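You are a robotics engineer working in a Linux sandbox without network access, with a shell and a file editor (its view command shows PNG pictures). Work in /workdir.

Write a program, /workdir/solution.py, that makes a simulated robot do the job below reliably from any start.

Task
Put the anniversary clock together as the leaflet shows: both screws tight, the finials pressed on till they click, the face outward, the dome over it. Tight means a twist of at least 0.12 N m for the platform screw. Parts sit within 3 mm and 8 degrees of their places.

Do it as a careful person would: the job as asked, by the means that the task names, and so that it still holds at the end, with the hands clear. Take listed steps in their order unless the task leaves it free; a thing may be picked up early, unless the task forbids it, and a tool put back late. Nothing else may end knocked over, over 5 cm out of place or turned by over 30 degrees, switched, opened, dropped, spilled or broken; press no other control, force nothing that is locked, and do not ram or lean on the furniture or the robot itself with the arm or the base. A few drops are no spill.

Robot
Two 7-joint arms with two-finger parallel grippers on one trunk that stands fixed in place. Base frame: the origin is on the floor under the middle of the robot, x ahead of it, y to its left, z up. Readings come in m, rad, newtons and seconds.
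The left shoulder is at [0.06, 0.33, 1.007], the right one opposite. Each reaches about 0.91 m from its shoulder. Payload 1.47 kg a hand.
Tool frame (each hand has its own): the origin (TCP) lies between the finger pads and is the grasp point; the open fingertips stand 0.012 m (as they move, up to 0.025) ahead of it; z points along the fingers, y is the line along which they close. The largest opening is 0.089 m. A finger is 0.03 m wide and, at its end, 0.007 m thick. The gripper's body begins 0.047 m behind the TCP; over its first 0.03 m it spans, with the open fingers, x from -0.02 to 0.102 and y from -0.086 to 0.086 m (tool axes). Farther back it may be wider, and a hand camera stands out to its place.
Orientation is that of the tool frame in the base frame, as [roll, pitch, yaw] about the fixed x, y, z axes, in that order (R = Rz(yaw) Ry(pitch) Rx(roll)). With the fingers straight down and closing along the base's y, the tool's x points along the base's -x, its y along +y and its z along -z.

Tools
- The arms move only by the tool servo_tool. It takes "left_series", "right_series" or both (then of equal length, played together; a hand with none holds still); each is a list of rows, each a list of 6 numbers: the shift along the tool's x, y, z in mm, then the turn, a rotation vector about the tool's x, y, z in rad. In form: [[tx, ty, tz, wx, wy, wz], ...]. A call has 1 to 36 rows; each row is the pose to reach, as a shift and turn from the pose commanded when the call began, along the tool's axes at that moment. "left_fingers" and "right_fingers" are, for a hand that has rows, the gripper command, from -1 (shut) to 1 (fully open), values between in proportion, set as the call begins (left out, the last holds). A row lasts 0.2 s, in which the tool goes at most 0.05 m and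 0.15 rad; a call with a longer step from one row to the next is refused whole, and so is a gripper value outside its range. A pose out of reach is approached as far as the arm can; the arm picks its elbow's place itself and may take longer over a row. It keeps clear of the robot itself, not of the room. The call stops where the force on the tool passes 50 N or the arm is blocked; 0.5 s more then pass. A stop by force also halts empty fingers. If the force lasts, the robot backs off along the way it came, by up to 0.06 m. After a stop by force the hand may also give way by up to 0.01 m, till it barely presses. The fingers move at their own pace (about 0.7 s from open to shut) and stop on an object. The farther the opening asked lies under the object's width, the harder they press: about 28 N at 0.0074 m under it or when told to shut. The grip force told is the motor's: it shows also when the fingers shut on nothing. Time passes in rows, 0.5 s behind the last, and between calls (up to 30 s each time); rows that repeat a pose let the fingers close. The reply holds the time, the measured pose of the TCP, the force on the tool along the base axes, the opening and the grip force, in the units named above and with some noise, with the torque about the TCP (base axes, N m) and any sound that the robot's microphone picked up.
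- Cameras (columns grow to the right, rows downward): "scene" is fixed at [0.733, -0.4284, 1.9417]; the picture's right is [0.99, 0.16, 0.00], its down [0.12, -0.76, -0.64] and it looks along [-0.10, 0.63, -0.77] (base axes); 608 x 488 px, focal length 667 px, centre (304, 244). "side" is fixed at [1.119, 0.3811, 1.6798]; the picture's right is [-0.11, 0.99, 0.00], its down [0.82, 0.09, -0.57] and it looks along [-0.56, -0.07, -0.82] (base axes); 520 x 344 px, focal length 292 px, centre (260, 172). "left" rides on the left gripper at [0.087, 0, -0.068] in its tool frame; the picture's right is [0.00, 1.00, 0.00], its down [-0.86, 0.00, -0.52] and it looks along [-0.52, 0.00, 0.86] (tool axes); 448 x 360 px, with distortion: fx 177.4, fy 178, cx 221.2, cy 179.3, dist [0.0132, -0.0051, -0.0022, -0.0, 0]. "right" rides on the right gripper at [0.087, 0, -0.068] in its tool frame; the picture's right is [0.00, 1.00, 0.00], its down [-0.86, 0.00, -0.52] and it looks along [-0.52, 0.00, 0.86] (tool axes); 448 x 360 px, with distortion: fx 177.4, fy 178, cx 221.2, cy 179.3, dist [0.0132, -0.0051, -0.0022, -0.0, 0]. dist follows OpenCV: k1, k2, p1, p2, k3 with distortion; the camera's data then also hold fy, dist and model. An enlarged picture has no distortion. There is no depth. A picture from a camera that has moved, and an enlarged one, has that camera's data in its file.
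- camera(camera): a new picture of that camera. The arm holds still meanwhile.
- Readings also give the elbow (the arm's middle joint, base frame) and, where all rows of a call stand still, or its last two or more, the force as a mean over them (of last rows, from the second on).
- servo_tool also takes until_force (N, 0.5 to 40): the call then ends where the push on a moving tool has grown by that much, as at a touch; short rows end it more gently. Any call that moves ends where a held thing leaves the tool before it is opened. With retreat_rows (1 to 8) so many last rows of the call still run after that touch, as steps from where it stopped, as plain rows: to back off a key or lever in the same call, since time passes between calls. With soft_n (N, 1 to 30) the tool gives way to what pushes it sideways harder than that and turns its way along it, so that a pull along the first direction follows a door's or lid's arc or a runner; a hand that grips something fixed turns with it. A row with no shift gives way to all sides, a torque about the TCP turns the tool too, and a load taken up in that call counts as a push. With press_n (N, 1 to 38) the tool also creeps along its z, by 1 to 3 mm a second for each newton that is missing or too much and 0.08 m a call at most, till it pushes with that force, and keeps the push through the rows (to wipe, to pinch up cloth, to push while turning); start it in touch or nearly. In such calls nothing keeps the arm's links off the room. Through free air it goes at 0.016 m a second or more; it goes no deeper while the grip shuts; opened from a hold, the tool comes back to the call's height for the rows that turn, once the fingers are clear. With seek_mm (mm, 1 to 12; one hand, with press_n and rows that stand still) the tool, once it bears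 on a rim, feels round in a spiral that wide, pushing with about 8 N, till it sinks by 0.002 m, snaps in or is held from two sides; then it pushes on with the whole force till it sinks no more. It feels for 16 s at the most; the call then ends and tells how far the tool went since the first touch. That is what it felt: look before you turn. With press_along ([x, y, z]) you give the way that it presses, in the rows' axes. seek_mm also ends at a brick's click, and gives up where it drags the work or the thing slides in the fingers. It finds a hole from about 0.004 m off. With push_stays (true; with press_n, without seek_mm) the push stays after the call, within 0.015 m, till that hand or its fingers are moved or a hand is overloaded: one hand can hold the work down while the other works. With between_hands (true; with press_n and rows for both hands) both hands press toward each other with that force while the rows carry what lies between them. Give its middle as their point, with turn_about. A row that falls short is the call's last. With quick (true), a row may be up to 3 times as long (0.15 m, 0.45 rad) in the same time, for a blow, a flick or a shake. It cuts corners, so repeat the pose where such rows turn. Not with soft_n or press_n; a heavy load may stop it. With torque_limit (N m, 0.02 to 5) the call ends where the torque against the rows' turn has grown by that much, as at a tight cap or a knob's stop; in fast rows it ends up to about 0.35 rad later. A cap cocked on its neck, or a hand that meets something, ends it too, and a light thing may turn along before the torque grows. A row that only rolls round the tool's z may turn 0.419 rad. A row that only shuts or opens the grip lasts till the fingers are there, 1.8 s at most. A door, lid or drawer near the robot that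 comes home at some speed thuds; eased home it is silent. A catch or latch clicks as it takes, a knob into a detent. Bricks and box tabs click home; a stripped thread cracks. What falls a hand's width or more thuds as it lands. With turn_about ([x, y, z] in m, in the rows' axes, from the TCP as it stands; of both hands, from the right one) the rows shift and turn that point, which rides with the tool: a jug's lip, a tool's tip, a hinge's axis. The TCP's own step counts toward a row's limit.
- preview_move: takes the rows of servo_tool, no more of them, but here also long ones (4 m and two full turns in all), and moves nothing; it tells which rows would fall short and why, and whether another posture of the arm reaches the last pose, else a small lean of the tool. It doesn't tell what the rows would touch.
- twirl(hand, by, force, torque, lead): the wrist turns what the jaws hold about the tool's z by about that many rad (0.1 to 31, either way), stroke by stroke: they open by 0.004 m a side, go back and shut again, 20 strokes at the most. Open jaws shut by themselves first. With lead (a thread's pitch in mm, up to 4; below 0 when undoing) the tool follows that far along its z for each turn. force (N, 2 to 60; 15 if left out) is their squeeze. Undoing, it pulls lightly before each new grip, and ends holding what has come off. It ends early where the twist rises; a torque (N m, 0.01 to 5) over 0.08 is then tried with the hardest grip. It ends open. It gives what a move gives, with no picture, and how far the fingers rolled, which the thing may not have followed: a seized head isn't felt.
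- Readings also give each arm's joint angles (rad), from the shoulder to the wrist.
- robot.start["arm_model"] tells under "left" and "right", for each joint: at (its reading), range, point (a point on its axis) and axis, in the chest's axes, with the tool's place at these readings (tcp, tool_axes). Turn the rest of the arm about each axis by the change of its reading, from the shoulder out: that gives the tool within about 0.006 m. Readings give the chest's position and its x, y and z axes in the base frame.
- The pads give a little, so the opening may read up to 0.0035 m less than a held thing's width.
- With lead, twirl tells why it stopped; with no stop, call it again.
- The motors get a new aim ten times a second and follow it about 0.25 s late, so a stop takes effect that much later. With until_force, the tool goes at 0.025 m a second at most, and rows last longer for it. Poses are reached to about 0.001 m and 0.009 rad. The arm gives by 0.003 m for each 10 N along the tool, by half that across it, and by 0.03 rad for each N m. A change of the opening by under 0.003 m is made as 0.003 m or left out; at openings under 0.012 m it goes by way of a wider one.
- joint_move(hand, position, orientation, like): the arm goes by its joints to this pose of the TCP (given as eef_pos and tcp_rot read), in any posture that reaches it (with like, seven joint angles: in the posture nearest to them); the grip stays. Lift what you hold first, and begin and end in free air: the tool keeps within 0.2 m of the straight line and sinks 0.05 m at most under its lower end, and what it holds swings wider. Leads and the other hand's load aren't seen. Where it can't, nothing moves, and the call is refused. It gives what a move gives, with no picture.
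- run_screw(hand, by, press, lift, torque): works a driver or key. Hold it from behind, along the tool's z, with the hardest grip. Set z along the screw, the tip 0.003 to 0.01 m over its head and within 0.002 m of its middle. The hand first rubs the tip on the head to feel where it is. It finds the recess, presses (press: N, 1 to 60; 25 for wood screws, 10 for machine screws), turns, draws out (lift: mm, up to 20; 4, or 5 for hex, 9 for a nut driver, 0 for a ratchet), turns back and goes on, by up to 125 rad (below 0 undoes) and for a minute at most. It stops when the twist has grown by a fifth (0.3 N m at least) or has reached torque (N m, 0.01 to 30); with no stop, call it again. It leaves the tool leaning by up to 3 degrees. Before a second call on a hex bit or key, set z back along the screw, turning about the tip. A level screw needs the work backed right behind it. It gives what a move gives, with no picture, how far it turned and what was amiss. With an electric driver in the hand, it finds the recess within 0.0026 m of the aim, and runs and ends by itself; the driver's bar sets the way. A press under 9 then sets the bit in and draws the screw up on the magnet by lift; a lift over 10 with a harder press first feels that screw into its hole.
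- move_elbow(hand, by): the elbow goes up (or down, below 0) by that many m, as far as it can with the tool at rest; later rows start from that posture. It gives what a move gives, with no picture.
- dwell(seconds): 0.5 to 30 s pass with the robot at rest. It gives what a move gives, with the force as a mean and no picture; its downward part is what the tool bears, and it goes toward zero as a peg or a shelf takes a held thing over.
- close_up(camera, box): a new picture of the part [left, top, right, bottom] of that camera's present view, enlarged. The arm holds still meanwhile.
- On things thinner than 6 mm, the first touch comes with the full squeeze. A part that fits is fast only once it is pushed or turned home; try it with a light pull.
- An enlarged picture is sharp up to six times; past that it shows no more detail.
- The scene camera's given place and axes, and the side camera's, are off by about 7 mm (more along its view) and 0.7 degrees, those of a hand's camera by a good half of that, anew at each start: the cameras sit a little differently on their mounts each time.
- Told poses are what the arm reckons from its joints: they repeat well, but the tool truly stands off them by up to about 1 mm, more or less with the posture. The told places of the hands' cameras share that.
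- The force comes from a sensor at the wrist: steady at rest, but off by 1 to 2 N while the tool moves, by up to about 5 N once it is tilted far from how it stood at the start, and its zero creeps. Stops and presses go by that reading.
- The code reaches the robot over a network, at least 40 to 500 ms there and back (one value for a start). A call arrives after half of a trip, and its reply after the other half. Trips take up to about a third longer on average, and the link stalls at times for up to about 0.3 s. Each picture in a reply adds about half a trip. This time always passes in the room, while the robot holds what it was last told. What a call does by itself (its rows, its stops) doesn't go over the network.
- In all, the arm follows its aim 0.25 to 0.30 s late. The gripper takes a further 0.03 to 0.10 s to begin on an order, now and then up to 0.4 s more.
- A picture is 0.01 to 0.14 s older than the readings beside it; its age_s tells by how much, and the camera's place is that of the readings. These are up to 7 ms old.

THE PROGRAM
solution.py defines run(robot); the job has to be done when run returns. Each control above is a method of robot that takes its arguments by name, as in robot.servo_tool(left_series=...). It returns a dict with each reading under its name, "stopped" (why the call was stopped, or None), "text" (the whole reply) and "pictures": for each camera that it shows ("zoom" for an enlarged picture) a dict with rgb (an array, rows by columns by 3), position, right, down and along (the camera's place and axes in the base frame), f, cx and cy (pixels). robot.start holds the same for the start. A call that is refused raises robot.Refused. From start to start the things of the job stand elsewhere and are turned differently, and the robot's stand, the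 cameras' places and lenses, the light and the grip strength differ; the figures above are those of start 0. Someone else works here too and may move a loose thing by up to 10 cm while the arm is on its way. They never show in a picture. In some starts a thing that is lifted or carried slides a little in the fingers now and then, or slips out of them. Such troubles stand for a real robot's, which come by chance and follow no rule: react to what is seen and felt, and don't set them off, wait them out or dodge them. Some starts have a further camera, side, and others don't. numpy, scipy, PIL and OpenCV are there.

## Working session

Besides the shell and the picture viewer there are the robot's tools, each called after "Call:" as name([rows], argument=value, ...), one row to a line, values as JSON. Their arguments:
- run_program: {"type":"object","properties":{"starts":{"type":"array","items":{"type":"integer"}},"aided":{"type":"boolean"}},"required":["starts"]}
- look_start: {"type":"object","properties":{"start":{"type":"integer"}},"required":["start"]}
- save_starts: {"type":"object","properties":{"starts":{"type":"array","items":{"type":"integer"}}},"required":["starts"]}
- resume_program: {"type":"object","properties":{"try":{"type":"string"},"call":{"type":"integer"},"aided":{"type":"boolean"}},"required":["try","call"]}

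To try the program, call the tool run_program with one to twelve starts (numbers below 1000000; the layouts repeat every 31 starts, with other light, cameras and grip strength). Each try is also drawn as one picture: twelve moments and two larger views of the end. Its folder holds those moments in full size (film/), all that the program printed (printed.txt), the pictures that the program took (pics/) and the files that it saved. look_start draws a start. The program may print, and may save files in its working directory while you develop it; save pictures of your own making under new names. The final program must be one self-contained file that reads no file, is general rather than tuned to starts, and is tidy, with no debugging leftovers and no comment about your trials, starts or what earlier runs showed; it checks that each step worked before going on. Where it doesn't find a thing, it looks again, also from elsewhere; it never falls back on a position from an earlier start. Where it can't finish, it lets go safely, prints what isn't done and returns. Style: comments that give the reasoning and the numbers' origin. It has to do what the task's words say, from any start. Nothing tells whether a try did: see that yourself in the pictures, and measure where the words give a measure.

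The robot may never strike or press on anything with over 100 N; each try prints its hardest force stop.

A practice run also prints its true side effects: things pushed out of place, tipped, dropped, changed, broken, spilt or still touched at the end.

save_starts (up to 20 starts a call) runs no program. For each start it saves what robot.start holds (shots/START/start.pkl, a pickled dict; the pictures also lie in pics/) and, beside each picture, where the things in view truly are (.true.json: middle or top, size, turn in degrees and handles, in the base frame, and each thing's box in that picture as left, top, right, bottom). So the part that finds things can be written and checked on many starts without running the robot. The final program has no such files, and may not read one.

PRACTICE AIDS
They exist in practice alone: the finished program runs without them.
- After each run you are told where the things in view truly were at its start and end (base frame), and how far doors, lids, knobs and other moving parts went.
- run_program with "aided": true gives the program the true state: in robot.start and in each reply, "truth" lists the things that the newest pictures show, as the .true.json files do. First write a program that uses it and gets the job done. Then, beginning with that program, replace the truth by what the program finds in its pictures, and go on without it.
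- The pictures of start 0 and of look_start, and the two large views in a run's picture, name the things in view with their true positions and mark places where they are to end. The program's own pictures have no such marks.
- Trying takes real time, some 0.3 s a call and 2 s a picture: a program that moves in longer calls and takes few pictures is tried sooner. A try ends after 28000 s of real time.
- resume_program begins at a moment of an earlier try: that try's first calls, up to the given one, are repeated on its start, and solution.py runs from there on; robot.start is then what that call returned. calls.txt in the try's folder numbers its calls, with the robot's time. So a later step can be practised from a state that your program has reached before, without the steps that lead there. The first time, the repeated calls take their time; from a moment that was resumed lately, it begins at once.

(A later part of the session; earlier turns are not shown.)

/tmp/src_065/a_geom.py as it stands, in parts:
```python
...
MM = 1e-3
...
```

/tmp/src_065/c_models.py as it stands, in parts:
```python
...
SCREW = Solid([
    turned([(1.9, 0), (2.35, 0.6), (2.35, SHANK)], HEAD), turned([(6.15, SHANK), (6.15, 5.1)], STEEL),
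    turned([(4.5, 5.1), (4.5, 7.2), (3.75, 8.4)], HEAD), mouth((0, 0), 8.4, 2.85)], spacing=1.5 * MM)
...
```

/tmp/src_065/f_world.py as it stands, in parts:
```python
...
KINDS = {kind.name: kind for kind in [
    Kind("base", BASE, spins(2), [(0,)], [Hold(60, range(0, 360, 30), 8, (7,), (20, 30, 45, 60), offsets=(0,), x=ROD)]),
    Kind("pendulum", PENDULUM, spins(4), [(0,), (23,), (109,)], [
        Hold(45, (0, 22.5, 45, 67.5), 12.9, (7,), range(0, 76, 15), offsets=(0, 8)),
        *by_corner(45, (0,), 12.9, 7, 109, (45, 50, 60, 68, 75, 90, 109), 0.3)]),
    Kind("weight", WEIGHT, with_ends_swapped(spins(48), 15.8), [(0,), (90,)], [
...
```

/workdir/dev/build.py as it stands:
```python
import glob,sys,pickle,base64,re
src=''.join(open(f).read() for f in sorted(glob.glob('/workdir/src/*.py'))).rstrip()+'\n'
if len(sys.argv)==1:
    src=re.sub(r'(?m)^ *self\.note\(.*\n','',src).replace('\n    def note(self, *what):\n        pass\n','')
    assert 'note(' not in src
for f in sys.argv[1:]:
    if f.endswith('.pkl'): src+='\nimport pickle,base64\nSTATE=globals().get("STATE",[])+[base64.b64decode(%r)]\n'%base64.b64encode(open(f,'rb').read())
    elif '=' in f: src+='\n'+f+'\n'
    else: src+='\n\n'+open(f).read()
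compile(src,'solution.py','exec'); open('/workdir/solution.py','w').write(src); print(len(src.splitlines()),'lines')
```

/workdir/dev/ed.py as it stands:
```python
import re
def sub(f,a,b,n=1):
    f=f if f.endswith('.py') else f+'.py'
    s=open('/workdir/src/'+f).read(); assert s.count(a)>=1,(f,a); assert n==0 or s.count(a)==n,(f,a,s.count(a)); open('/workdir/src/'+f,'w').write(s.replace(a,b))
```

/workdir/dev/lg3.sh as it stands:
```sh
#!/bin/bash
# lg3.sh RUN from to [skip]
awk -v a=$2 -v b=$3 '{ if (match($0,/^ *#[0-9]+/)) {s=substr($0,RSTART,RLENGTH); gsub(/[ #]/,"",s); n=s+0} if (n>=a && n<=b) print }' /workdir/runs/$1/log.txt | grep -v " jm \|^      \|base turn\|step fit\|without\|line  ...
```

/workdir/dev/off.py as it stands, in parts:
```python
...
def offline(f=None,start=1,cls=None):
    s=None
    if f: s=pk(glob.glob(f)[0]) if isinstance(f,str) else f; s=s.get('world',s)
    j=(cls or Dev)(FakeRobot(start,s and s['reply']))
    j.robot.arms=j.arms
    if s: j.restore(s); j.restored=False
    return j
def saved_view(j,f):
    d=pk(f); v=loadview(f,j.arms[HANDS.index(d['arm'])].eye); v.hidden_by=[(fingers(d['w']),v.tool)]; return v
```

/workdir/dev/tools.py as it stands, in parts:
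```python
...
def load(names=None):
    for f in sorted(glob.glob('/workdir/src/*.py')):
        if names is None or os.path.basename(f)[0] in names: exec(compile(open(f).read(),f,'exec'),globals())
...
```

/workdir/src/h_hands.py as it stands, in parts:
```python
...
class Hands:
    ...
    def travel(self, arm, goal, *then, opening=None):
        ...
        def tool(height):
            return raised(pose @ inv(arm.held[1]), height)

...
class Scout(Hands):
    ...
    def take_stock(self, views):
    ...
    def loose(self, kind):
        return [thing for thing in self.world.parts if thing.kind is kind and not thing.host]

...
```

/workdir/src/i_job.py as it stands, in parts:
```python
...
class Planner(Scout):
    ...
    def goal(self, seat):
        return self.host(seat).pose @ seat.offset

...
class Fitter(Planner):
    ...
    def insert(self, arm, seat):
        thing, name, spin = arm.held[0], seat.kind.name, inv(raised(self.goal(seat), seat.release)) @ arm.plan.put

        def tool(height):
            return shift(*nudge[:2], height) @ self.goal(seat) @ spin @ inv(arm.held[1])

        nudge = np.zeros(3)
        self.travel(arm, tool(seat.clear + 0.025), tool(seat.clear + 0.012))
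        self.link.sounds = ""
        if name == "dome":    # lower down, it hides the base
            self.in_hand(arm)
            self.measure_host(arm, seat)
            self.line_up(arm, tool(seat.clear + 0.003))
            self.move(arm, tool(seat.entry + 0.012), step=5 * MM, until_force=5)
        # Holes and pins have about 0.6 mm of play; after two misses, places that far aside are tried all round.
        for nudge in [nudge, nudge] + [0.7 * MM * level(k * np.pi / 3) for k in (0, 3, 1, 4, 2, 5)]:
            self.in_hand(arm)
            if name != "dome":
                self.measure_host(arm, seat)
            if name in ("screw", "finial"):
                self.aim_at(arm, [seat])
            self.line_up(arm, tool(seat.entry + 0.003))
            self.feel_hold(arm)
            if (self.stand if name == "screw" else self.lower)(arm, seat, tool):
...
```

```bash
cd /workdir; cat src/e_arm.py
```

```text
# ---------------------------------------------------------------- the arms

UPPER_ARM, FOREARM = 0.298, 0.351
ARM_SPAN = 0.636    # shoulder to wrist with the elbow nearly straight (0.649 at the very most)
STRAIGHT_ELBOW = 0.58   # the fourth joint's angle 3 mm short of that
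WRIST_LIMIT = 2.85  # the last joint stops a little short of half a turn to each side
WRIST_BACK = -0.85  # bent farther back than this, joint_move may take another posture, with the elbow swung out low
ELBOW_ASIDE = 0.9   # the third joint's angle up to which the elbow stays well above the table
STICK = 0.3 * MM    # scatter of the tool round its commanded place, as the joints stick


class Trouble(Exception):
    """A step did not work; the caller looks again and tries anew."""


class Stuck(Trouble):
    """The arm or the fingers did not get where they were to go."""


class NoWay(Stuck):
    """The arm did not set out, so nothing was touched."""


def cross(a, b):
    return np.stack([a[..., 1] * b[..., 2] - a[..., 2] * b[..., 1], a[..., 2] * b[..., 0] - a[..., 0] * b[..., 2],
                     a[..., 0] * b[..., 1] - a[..., 1] * b[..., 0]], -1)


def lengths(v):
    return np.sqrt((v * v).sum(-1))


def between(A, B, step):
    """Poses along the straight way from A to B, at most that far and 0.13 rad apart."""
    row = to_row(inv(A) @ B)
    n = int(max(norm(row[:3]) / step, norm(row[3:]) / 0.13)) + 1
    return [A @ from_row(row * k / n) for k in range(1, n + 1)]


class Arm:
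    def __init__(self, link, name):
        self.link, self.name, self.eye = link, name, Eye()
        self.shoulder = np.array(link.reply["chest position"]) + [0.06, 0.33 if name == "left" else -0.33, 0]
        self.held = None    # (thing, its pose in the tool frame)
        self.plan = None    # by which it was taken
        self.gripped = None     # its pose when it was taken or had last slid; each look starts from there anew
        self.width = 0.0    # as read when it was taken
        self.rest = None    # where it waits while the other one works
        self.rear = 0.035   # how far the elbow may go behind the shoulder
        self.aim, self.doubt = self.pose, STICK ** 2
        self.model = {key: np.array(value, float) for key, value in link.robot.start["arm_model"][name].items()}
        self.chest = shift(*link.reply["chest position"])

    def reading(self, key):
        return np.array(self.link.reply[f"{self.name}_{key}"], float)

    @property
    def pose(self):
        T = shift(*self.reading("eef_pos"))
        T[:3, :3] = Rotation.from_euler("xyz", self.reading("tcp_rot")).as_matrix()
        return T

    @property
    def opening(self):
        return float(np.clip(self.reading("gripper_width"), 0, FULL_OPENING))

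    # The wrist's last two axes cross 247 mm behind the TCP, and the forearm ends 76 mm aside from there.
    def wrist(self, T):
        z = T[..., :3, 2]
        hub = T[..., :3, 3] - 0.247 * z
        aside = hub - self.shoulder
        aside = aside - z * (aside * z).sum(-1, keepdims=True)
        return hub - 0.076 * aside / np.maximum(lengths(aside), 1e-6)[..., None]

    def neutral_x(self, position, z):
        """Where the tool's x points with the last joint at zero: away from the shoulder, swung along with z."""
        out = (position - 0.247 * z - self.shoulder) * [1, 1, 0]
        out = out / lengths(out)[..., None]
        return out - (z - UP) * ((out * z).sum(-1) / np.maximum(1 - z[..., 2], 1e-6))[..., None]

    def twist(self, T):
        z, x = T[..., :3, 2], T[..., :3, 0]
        u = self.neutral_x(T[..., :3, 3], z)
        return np.arctan2((cross(u, x) * z).sum(-1), (u * x).sum(-1))

    def strain(self, T, slack=0):
        """How awkward each pose is for this arm; infinite where it can't be taken.

        Plans keep off the limits; slack (up to 1) gives that margin back, for poses that came out a little off.
        """
        wrist, twist = self.wrist(T), np.abs(self.twist(T))
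        span, out = lengths(wrist - self.shoulder), lengths((wrist - self.shoulder)[..., :2])
        inward = -(T[..., :2, 2] * (wrist - self.shoulder)[..., :2]).sum(-1) / out
        # The room behind the robot is out of sight and may be tight, so the elbow stays over the robot's own stand.
        bend = np.arccos(np.clip((UPPER_ARM ** 2 + span ** 2 - FOREARM ** 2) / (2 * UPPER_ARM * span), -1, 1))
        back = -UPPER_ARM * np.cos(np.arctan2((wrist - self.shoulder)[..., 2], out) + bend)
        possible = ((span < ARM_SPAN + 0.008 * slack) & (out > 0.19 - 0.02 * slack) & (twist < WRIST_LIMIT + 0.1 * slack)
                    & (inward < 0.8 + 0.1 * slack) & (T[..., 2, 2] < 0.1 + 0.1 * slack) & (back < self.rear + 0.03 * slack))
        return np.where(possible, np.maximum(span - 0.6, 0) * 12 + 0.08 * twist + np.maximum(twist - 2.3, 0)
                        + np.maximum(0.26 - out, 0) * 10 + np.maximum(inward, 0), np.inf)

    def posed(self, position, z, twist):
        position, z = np.asarray(position, float), unit(z)
        return frame(position, z, self.neutral_x(position, z)) @ turn(z=twist)

    def chain(self, joints):
        """The tool's pose at these joint angles, and a point and the direction of each joint's axis."""
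        T, points, axes = self.chest, [], []
        for point, axis, angle_from_model in zip(self.model["point"], self.model["axis"], joints - self.model["at"]):
            points.append(apply(T, point))
            axes.append(T[:3, :3] @ axis)
            T = T @ shift(*point) @ turn(*unit(axis) * angle_from_model) @ shift(*-point)
        x, _, z = self.model["tool_axes"]
        return T @ frame(self.model["tcp"], z, x), np.array(points), np.array(axes)

    def solve(self, T, joints, pulls=(0, 0, 0)):
        """The least change of the joints that gives a pose, which is how rows are followed; None if it is out of reach.

        Each pull is a step that also draws the elbow up, the forearm's roll to zero and all joints off their limits.
        """
        low, high = self.model["range"].T
        low = np.where(np.arange(7) == 3, STRAIGHT_ELBOW, low)
        margin = np.minimum(np.minimum(joints - low, high - joints) - 0.02, 0.1 if any(pulls) else 0.03)
        for pull in pulls:
            tool, points, axes = self.chain(joints)
            error = np.r_[T[:3, 3] - tool[:3, 3], 0.3 * to_row(T @ inv(tool))[3:]]
            J = np.vstack([cross(axes, tool[:3, 3] - points).T, 0.3 * axes.T])
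            wish = 3 * (np.clip(joints, low + 0.3, high - 0.3) - joints) - joints * [0, 0, 0.3, 0, 0.5, 0, 0]
            wish[:3] += 9 * cross(axes[:3], points[3] - points[:3])[:, 2]
            wish *= pull
            step = wish + J.T @ np.linalg.solve(J @ J.T + 1e-4 * np.eye(6), error - J @ wish)
            joints = joints + step / max(norm(step) / 0.4, 1)
        return joints if norm(error) < 3 * MM and (np.minimum(joints - low, high - joints) > margin).all() else None

    def posture(self, T):
        """The handiest joint angles for a pose, or None."""
        out = self.wrist(T) - self.shoulder
        lean = np.arctan2(T[:3, 2] @ unit(out * [1, 1, 0]), -T[2, 2])
        mirror = self.model["axis"][0, 2]
        guess = np.array([mirror * azimuth(out), 0.5, 0, 1.8, 0, 0.8 - lean, mirror * self.twist(T)])
        guesses = [guess]
        if T[2, 2] > -0.1:    # a level hand that points sideways needs the forearm rolled a quarter turn
            guesses += [np.r_[guess[:4], 1.4 * s, 1.5, last] for s in SIDES for last in (-1.5, 1.5)]
        for guess in guesses:
            joints = self.solve(T, guess, [0.55] * 26 + [0.2] * 2 + [0] * 3)
            if joints is not None and joints[5] > WRIST_BACK and abs(joints[2]) < ELBOW_ASIDE:
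                return joints
        return None

    def swing_to(self, joints):
        T = self.chain(joints)[0]
        with warnings.catch_warnings():    # at a pitch of 90 degrees any of the equal sets of angles will do
            warnings.simplefilter("ignore")
            angles = Rotation.from_matrix(T[:3, :3]).as_euler("xyz").tolist()
        try:
            why = self.use("joint_move", hand=self.name, position=T[:3, 3].tolist(), orientation=angles, like=joints.tolist())
        except NoWay:    # rows lead the hand the same way, if not into the same posture
            why = self.go(*[self.chain(between_them)[0] for between_them in np.linspace(self.reading("joint angles"), joints, 9)[1:]])
        if why:
            raise Stuck(f"the {self.name} arm stopped: {why}")

    def play(self, poses, opening=None, **options):
        """Go through the poses. Returns why the arm stopped short, or None.

        Rows count from the commanded pose, which isn't told. The tool scatters round it, so it is carried
        on from call to call and drawn toward each reading: the more, the longer the way that led there.
        """
        poses = list(poses)
        if opening is not None:
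            options[f"{self.name}_fingers"] = float(np.clip(2 * opening / FULL_OPENING - 1, -1, 1))
        while poses:
            here, doubt, rows = inv(self.aim), self.doubt, []
            while poses and len(rows) < 36:
                row = to_row(here @ poses[0])
                rows.append([float(v) for v in row * [1000, 1000, 1000, 1, 1, 1]])
                last = poses.pop(0)
            why = self.use("servo_tool", **{f"{self.name}_series": rows}, **options)
            if why:
                return why
            off = to_row(inv(last) @ self.pose)
            if "press_n" not in options and norm(off[:3]) < 3 * MM:
                doubt += (0.003 * norm((here @ last)[:3, 3])) ** 2 + 1e-8
                trust = doubt / (doubt + STICK ** 2)
                self.aim, self.doubt = last @ from_row(off * np.repeat([trust, 0.35], 3)), (1 - trust) * doubt
        return None

    def use(self, tool, **arguments):
        why = self.link.call(tool, **arguments)
        self.aim, self.doubt = self.pose, STICK ** 2
        if self.held and "left the tool" in (why or ""):
            thing, self.held = self.held[0], None
            raise Trouble(f"the {thing.kind.name} slipped out of the {self.name} hand")
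        return why

    def go(self, *stations, opening=None, step=0.04, **options):
        poses = [self.aim]
        for T in stations:
            poses += between(poses[-1], T, step)
        return self.play(poses[1:] + poses[-1:], opening, **options)

    def press(self, poses, force, **options):
        """Go through the poses while pushing straight down."""
        return self.play(poses, press_n=max(force, 1), press_along=(-self.pose[2, :3]).tolist(), **options)

    def nudge(self, way):
        """Shift the commanded pose, however far a push holds the tool off it."""
        row = [float(v) for v in way @ self.pose[:3, :3] / MM] + [0, 0, 0]
        self.use("servo_tool", **{f"{self.name}_series": [row, row]})

    def grip(self, opening):
        self.play([self.aim], opening)


class Link:
    """The robot, and the newest readings that it gave."""

    def __init__(self, robot):
        self.robot, self.reply, self.sounds = robot, robot.start, ""

    def call(self, tool, **arguments):
        """Run a tool that moves; returns why it ended early, or None."""
        try:
            self.reply = getattr(self.robot, tool)(**arguments)
        except self.robot.Refused as refusal:
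            raise NoWay(f"{tool} was refused: {refusal}")
        self.sounds += str(self.reply.get("heard", ""))
        return self.reply["stopped"] or next((key for key in self.reply if "out of reach" in key), None)

    @property
    def clicked(self):
        return "snap" in self.sounds or "click" in self.sounds
```

```bash
cd /workdir; python - <<'E'
import pickle,numpy as np
np.set_printoptions(precision=2,suppress=True,linewidth=200)
for r,a,b in (('065_start28',1223,1234),('062_start50',1197,1205),('061_start37',1175,1183),('061_start31',1082,1089),('060_start14',1084,1090)):
  Q=pickle.load(open('/workdir/runs/%s/q.pkl'%r,'rb')); print(r)
  for q in Q:
    if a<=q[0]<=b: print(q[0],q[1][0],q[2][:5],len(q[3] or []),np.array(q[3][-1][:3]).round(1) if q[3] else '',(np.array(q[5][0])*1000).round(1),np.array(q[5][2]),np.array(q[5][3]))
s=pickle.load(open('/workdir/shots/1/start.pkl','rb')); print(s['arm_model']['left']['range'])
E
```

```text
065_start28
1223 l joint 0  [672.8  56.2 989.2] [ 0.43  0.83 -0.03  0.77  0.02  1.55  1.96] [0.29 0.23 1.17]
1224 l servo 4 [ 0.3  0.1 59.6] [673.4  56.9 933.3] [ 0.43  0.79 -0.03  1.    0.02  1.36  1.95] [0.28 0.23 1.18]
1229 l servo 3 [-1.2  0.9 13.1] [673.8  53.5 932.8] [ 0.44  0.78 -0.03  1.01  0.03  1.33  1.96] [0.28 0.23 1.18]
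1230 l servo 4 [ 2.3  0.3 12.6] [674.3  49.2 926.9] [ 0.44  0.79 -0.02  1.02  0.03  1.32  1.95] [0.28 0.23 1.18]
1231 l servo 4 [ 6.6 -0.3  6.6] [673.1  60.8 898.9] [ 0.43  0.81 -0.03  1.05  0.03  1.3   1.95] [0.29 0.23 1.17]
1232 l servo 7 [ -5.    0.8 -21.3] [675.2  58.7 918.2] [ 0.43  0.8  -0.04  1.02  0.03  1.32  1.96] [0.28 0.23 1.17]
1233 l servo 5 [-3.  -0.9 -2. ] [674.9  55.5 920.3] [ 0.43  0.8  -0.03  1.01  0.03  1.33  1.95] [0.28 0.23 1.17]
1234 l servo 17 [ 0.3 -0.2 26.6] [674.5  55.9 894.1] [ 0.43  0.81 -0.03  1.07  0.04  1.26  1.94] [0.29 0.23 1.17]
062_start50
1201 l servo 4 [-1.1 -0.6 12.4] [671.1 115.2 932.9] [ 0.31  0.66  0.03  1.21 -0.01  1.27 -1.27] [0.27 0.26 1.21]
1202 l servo 3 [-1.   0.3 12.1] [673.2 115.1 927.3] [ 0.31  0.66  0.03  1.23 -0.02  1.24 -1.28] [0.27 0.26 1.21]
1203 l servo 4 [-0.9  2.4  6.5] [673.2 118.8 922. ] [ 0.31  0.66  0.03  1.24 -0.02  1.23 -1.28] [0.27 0.26 1.21]
1204 l servo 4 [2.8 2.2 1.2] [672.4 118.2 920.9] [ 0.32  0.67  0.03  1.23 -0.03  1.24 -1.27] [0.27 0.26 1.2 ]
1205 l servo 5 [1.2 0.7 0.1] [671.5 116.6 919.8] [ 0.32  0.67  0.03  1.23 -0.03  1.24 -1.27] [0.27 0.26 1.2 ]
061_start37
1179 l servo 4 [-4.4  0.7 11.4] [675.2 100.  929.8] [ 0.21  0.54  0.12  1.48  0.19  0.95 -0.98] [0.25 0.28 1.23]
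1180 l servo 3 [-4.4  1.1 10.9] [676.6  97.5 927.2] [ 0.2   0.54  0.12  1.49  0.19  0.93 -0.99] [0.25 0.28 1.23]
1181 l servo 3 [-6.4  1.6  7.5] [668.  105.  893.2] [ 0.21  0.58  0.11  1.51  0.17  0.93 -0.97] [0.26 0.28 1.22]
1182 l servo 8 [ 11.8  -3.1 -22.9] [674.1 101.5 918.3] [ 0.2   0.56  0.12  1.48  0.18  0.95 -0.97] [0.25 0.28 1.23]
1183 l servo 3 [0.3 0.3 0.2] [673.6 100.7 918.8] [ 0.2   0.55  0.12  1.48  0.18  0.95 -0.97] [0.25 0.28 1.23]
061_start31
1086 l servo 4 [-0.5  1.4 13. ] [444.7 414.5 928. ] [-0.25 -0.21  0.02  2.38  0.02  0.96 -1.47] [0.05 0.33 1.3 ]
1087 l servo 3 [-0.6  2.1  8.6] [444.1 415.8 920.2] [-0.25 -0.2   0.02  2.4   0.02  0.93 -1.47] [0.05 0.33 1.31]
1088 l servo 4 [0.5 1.  0.5] [442.8 414.7 918.4] [-0.25 -0.2   0.02  2.4   0.02  0.93 -1.46] [0.05 0.33 1.3 ]
1089 l servo 4 [ 0.1  0.1 -0.4] [441.8 414.2 918.2] [-0.25 -0.2   0.02  2.4   0.02  0.94 -1.46] [0.05 0.33 1.3 ]
060_start14
1084 l joint 0  [634.   80.5 988.2] [ 0.43  0.56 -0.03  1.22  0.02  1.37  1.74] [0.24 0.25 1.23]
1085 l servo 4 [ 0.2  0.2 58.7] [634.7  79.6 936.3] [ 0.44  0.57 -0.04  1.35  0.02  1.22  1.75] [0.24 0.25 1.23]
1088 l servo 3 [-1.2  1.6 13.4] [635.6  78.5 918.1] [ 0.45  0.58 -0.04  1.37  0.01  1.18  1.75] [0.25 0.24 1.22]
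1089 l servo 5 [-0.2  0.6 -4.8] [636.1  78.3 920.8] [ 0.45  0.59 -0.04  1.35  0.01  1.2   1.76] [0.25 0.24 1.22]
1090 l servo 4 [-0.1  0.  -1.1] [636.   78.4 921.7] [ 0.45  0.59 -0.04  1.35  0.01  1.21  1.76] [0.25 0.24 1.22]
[[-3.05433, 3.05433], [-2.02458, 2.05949], [-3.05433, 3.05433], [-0.05236, 3.15905], [-3.05433, 3.05433], [-1.65806, 3.10669], [-3.05433, 3.05433]]
```

```bash
cd /workdir; export OMP_NUM_THREADS=1 OPENBLAS_NUM_THREADS=1
cat > /tmp/e5.py <<'E'
exec(open('/workdir/dev/ed.py').read())
sub('i_job','''        nudge = np.zeros(3)
        self.travel(arm, tool(seat.clear + 0.025)''','''        # The face slides down only 0.5 mm before the movement's case, so it passes the case's top edge farther out.
        nudge = -4 * MM * (name == "face") * self.goal(seat)[:3, 1]
        self.travel(arm, tool(seat.clear + 0.025)''')
sub('i_job','''for nudge in [nudge, nudge] + [''','''for nudge in [np.zeros(3)] * 2 + [''')
E
python /tmp/e5.py; grep -h " stood " runs/06[0-5]_start*/log.txt | sed 's/.*stood //; s/  */ /g' | awk '{printf "%s | ", $0; if (NR%3==0) print ""}' | head -40; n=$(grep -n "thud" runs/065_start56/log.txt | head -1 | sed 's/.*#\([0-9]*\).*/\1/'); echo; W=170 dev/lg3.sh 065_start56 $((n-32)) $((n+14))
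```

```text
True [0.24 0.4 3.74] [ 0.6 -0.3 0.2] | True [-0.54 0.24 3.83] [-0.8 -0.7 0.5] | True [0.58 0.36 3.22] [ 0.7 0.8 -0.2] | 
True [-0.46 -0.32 3.82] [-1.4 -0.9 -0.1] | True [0.19 0.14 3.73] [ 0.7 -0.1 -2.1] | True [-0.1 0.19 3.72] [ 0.2 -0.3 0.3] | 
True [-0.54 -0.27 4.37] [-0.2 -0.6 -0.4] | True [-0. 0.35 3.75] [-0.7 1.2 -0.2] | True [-0.34 0.26 3.27] [-2.6 0.3 -0.4] | 
True [-0.35 -0.05 3.46] [-0.9 -0.2 0.3] | True [-0.12 0.73 4.65] [ 0.8 1.1 -2.1] | True [-0.17 -0.18 4.42] [0.1 0. 0.2] | 
True [-0.96 0.69 2.61] [-0.5 -0.7 -0.2] | True [-0.37 -0.3 4.12] [-0.1 -0.5 -0.3] | True [ 0.13 -0.02 4.83] [ 0.4 -0.2 1. ] | 
True [-0.08 0.23 4.31] [ 0.9 -0.5 0.9] | True [-0.21 -0.15 3.19] [0.2 0.3 0.6] | True [-0.14 -0.15 5.63] [ 0.2 -0.1 0.4] | 
True [ 0.01 -0.29 3.78] [ 0.6 -0.4 1.3] | True [0.36 0.46 3.76] [ 1. -0.5 1.4] | True [0.04 0.18 3.96] [-0.4 0.5 0.4] | 
True [0.47 0.17 3.92] [ 0.5 -0.2 0.1] | True [-0.1 0.02 5.39] [ 0. -0.3 0.9] | True [-0.57 0.75 3.63] [-2.2 1.4 0.1] | 
True [-0.11 -0.05 4. ] [0.2 0. 0. ] | True [0.32 0.13 3.82] [ 0.4 0.6 -0.7] | True [0.25 0.97 4.29] [ 1.4 1.6 -1.1] | 
True [-0.19 0.18 4.04] [-1. -0.2 0.1] | True [-0.31 0.18 3.57] [ 0. -0.2 -0.1] | True [ 0.22 -0.03 3.64] [-0.2 0.1 1.7] | 
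True [-0.61 -0.3 3.44] [-1.7 -0.2 -0.7] | True [ 0.18 -0.17 3.25] [-0.6 0.6 0.7] | True [-0.12 0.08 4.4 ] [0.1 0.4 0. ] | 
True [-0.29 0.03 4.33] [0.6 0.2 0.1] | True [-0.48 0.1 3.69] [-0.8 0.8 0.2] | True [-0.1 -0.06 3.47] [-0.1 -0.5 0.1] | 
True [-0.04 -0.04 4.14] [-0.5 -0.5 0.4] | True [-0.12 -0.18 3.67] [-0.8 -0.3 -0.1] | True [ 0.03 -0. 3.81] [-0.1 -0.2 -0.2] | 
True [-0.09 0.3 3.22] [-0.3 0. 0.5] | True [-0.55 -0.41 3.83] [-0.4 0.4 -0.1] | True [0.34 0.14 3.41] [ 0.7 0.3 -0.1] | 
True [ 0.21 -0.05 4.51] [-0.3 -0.4 0.2] | True [ 0.07 -0.19 2.68] [-0.4 0. -0.2] | True [-0.06 -0.4 4.18] [-0.6 0.2 -0.1] | 
True [-0.51 0.53 3.71] [-1.3 0.1 -0.1] | True [0.16 0.23 4.11] [ 0.3 -0.1 1.3] | True [ 0.19 -0.07 3.6 ] [ 0.1 -0.4 0.8] | 
True [-0.51 0.31 3.35] [-0.2 -0.5 -0.8] | True [0.23 0.32 4.08] [ 0.3 0. -0.7] | True [ 0.03 -0.5 4.02] [-0.1 0.1 -0.5] | 
True [0.06 0.26 4.53] [-0.4 0. -0.8] | True [-0.31 0.65 3.97] [0.8 0.4 0.3] | True [0. 0.17 3.79] [0.5 0.3 0.2] | 
True [-0.5 -0.41 3.2 ] [-0.4 0.5 0.2] | True [ 0.31 -0.13 5.99] [ 1. -0.6 0.1] | True [-0.69 -0.56 6.24] [ 0. -0.2 0.4] | 
True [-0.36 0.32 5.13] [ 0.6 -0.4 -0.1] | True [-0.14 0.32 3.55] [-0.4 0.3 -0.2] | True [ 0.4 -0.05 3.72] [ 1.7 -0.1 -0.3] | 
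True [0.46 0.54 4.01] [-0.1 1.4 0.9] | True [-0.42 -0.1 3.26] [ 0.1 -0.3 -2.7] | True [-0.08 -0.3 4.41] [0.3 0.4 0.4] | 
True [-0.14 -0.52 3.61] [1. 0.1 0.2] | True [0.06 0.56 4.06] [1.6 0.6 0.8] | True [-0.09 0.39 3.52] [-0.8 0.2 -0.4] | 
True [-0.49 -0.65 3.15] [-1.6 -0.9 -0.1] | 
#580 plan screw left 1.2869 left 1.3343 direct [ 0. 0. 26.53 -0. -3141.59 -0. ]
#587 examine screw [645.1 364.5 751.9] tilt 0.0 0.8981
#587 plan screw left 1.2869 left 1.344 direct [ 0. 0. 26.53 -0. -3141.59 -0. ]
#591 last look screw [645.1 364.6 751.8] tilt 0.0 0.8462 0.9065
#594 grip screw 0.0123 0.0124 [ 0.57 0.22 -0.06 0.59 0.03 4. ]
#600 in hand screw [620.3 32. 851.5] tilt 0.1 0.9906 [-0.02 0.06 -0.18 0.1 -0.6 0. ]
#602 host base [647.6 68.5 787.7] tilt 0.1 0.9052 [ 0.99 0.1 -0.01 0.1 0.01 0.01]
#604 mark bit [621.4 35.6 835.4] tilt 0.1 0.8163 [ 0.14 -0.22 -0. ] 0.7903
#610 stood True [-0.42 -0.1 3.26] [ 0.1 -0.3 -2.7]
 #611 servo_tool heard thud stopped None
 #612 servo_tool heard thud stopped None
#612 step run down screw 1
#616 platform at True 0.0698 0.016 [-0.2 0.4 1.1]
#618 head 0.0 [-0.45 -0.08 4.03] [0.2 0.3 0.1]
TROUBLE the screw does not stand in its hole 'run_down']
```

```bash
cd /workdir; grep -h TROUBLE runs/06[0-5]_start*/log.txt | sed "s/\['work'.*//; s/[0-9.]* mm/N mm/" | sort | uniq -c | sort -rn | head -30; grep -c "does not stand in its hole" runs/06[0-5]_start*/log.txt | grep -v ":0"; grep -h "real" runs/06[2-5]_start*/printed.txt | tr '\n' ';'
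```

```text
     24 TROUBLE the part is nowhere to be seen 
     22 TROUBLE no hand can take the screw as it lay 
      9 TROUBLE the screw is not where it was 
      8 TROUBLE the weight is not where it was 
      8 TROUBLE the fingers met something on their way to the movement 
      8 TROUBLE the base, the dome or the leaflet is nowhere to be seen 
      7 TROUBLE the weight slipped out of the left hand 
      7 TROUBLE the pendulum is not where it was 
      5 TROUBLE the driver's blade is not where it should be 
      5 TROUBLE no hand can take the weight as it lay 
      4 TROUBLE the weight is no longer where it was 
      4 TROUBLE the screw slipped out of the right hand 
      4 TROUBLE the fingers closed to N mm on the face 
      3 TROUBLE the weight has not stayed in its place 
      3 TROUBLE the pillar slipped out of the left hand 
      3 TROUBLE the finial has not stayed in its place 
      3 TROUBLE the fingers met something on their way to the pillar 
      3 TROUBLE the fingers closed to N mm on the screw 
      2 TROUBLE the screw's place is not where it was 
      2 TROUBLE the movement slipped out of the right hand 
      2 TROUBLE the finial is not where it was 
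      2 TROUBLE the fingers closed to N mm on the pillar 
      2 TROUBLE the base is not where it was 
      2 TROUBLE no hand can take the finial as it lay 
      1 TROUBLE the weight does not sit in the fingers as it was taken 
      1 TROUBLE the screwdriver slipped out of the right hand 
      1 TROUBLE the screw slipped out of the left hand 
      1 TROUBLE the screw does not stand in its hole 
      1 TROUBLE the platform is not where it was 
      1 TROUBLE the pillar is not where it was 
runs/065_start56/log.txt:1
calls 994 t 1770 real 3203;calls 2142 t 2470 real 3852;calls 1926 t 1931 real 2881;calls 1197 t 1708 real 3303;calls 1553 t 2169 real 4062;calls 1253 t 1788 real 3337;calls 980 t 1502 real 2930;calls 1268 t 1670 real 3202;calls 1958 t 2484 real 3773;calls 1190 t 1751 real 3321;calls 1086 t 2106 real 3880;calls 1291 t 2150 real 3905;calls 1441 t 2220 real 3856;calls 1651 t 2345 real 3052;calls 452 t 703 real 1107;calls 1164 t 2027 real 3818;calls 300 t 282 real 167;calls 2222 t 2938 real 4396;calls 2413 t 2402 real 3189;calls 1223 t 1851 real 3047;calls 1479 t 1590 real 2387;calls 1549 t 1557 real 2419;calls 1338 t 1883 real 3169;calls 2084 t 2242 real 3231;calls 1789 t 2468 real 3708;
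```

```bash
cd /workdir; export OMP_NUM_THREADS=1 OPENBLAS_NUM_THREADS=1; python dev/build.py dev/dbg.py KEEP=1 MAXT=12
cat > /tmp/s3.py <<'E'
__name__='x'; exec(open('/workdir/dev/off.py').read()); VERBOSE=0
class Q(Dev):
    def note(j,*a): pass
for a in sys.argv[1:]:
    run,n=a.split(':'); fs=sorted(glob.glob('/workdir/runs/%s/n%04d_pan*.pkl'%(run,int(n)))); j=offline(fs[0],1,Q); vs=[saved_view(j,f) for f in fs]
    j.world.parts=[p for p in j.world.parts if p.host or p.solid is not SCREW]; j.blanks=[]
    j.take_stock(vs); print(a,[((t.middle*1000).round().tolist(),round(t.share,2)) for t in j.loose(KINDS['screw'])],len(j.world.parts),flush=True)
E
(timeout 150 python /tmp/s3.py 065_start66:1648 065_start30:79 & timeout 150 python /tmp/s3.py 065_start69:1011 065_start57:206; wait) 2>&1 | tail
```

```text
3296 lines
065_start69:1011 [([565.0, 24.0, 745.0], np.float32(0.48))] 17
065_start66:1648 [([645.0, 466.0, 753.0], np.float64(0.5))] 17
065_start57:206 [([544.0, -214.0, 743.0], 0.58), ([549.0, -342.0, 751.0], 0.68)] 17
065_start30:79 [([718.0, -374.0, 745.0], 0.78), ([641.0, -143.0, 753.0], 0.66)] 17
```

```bash
cd /workdir; cp -r src /tmp/src_066
```

```text
(no output)
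```

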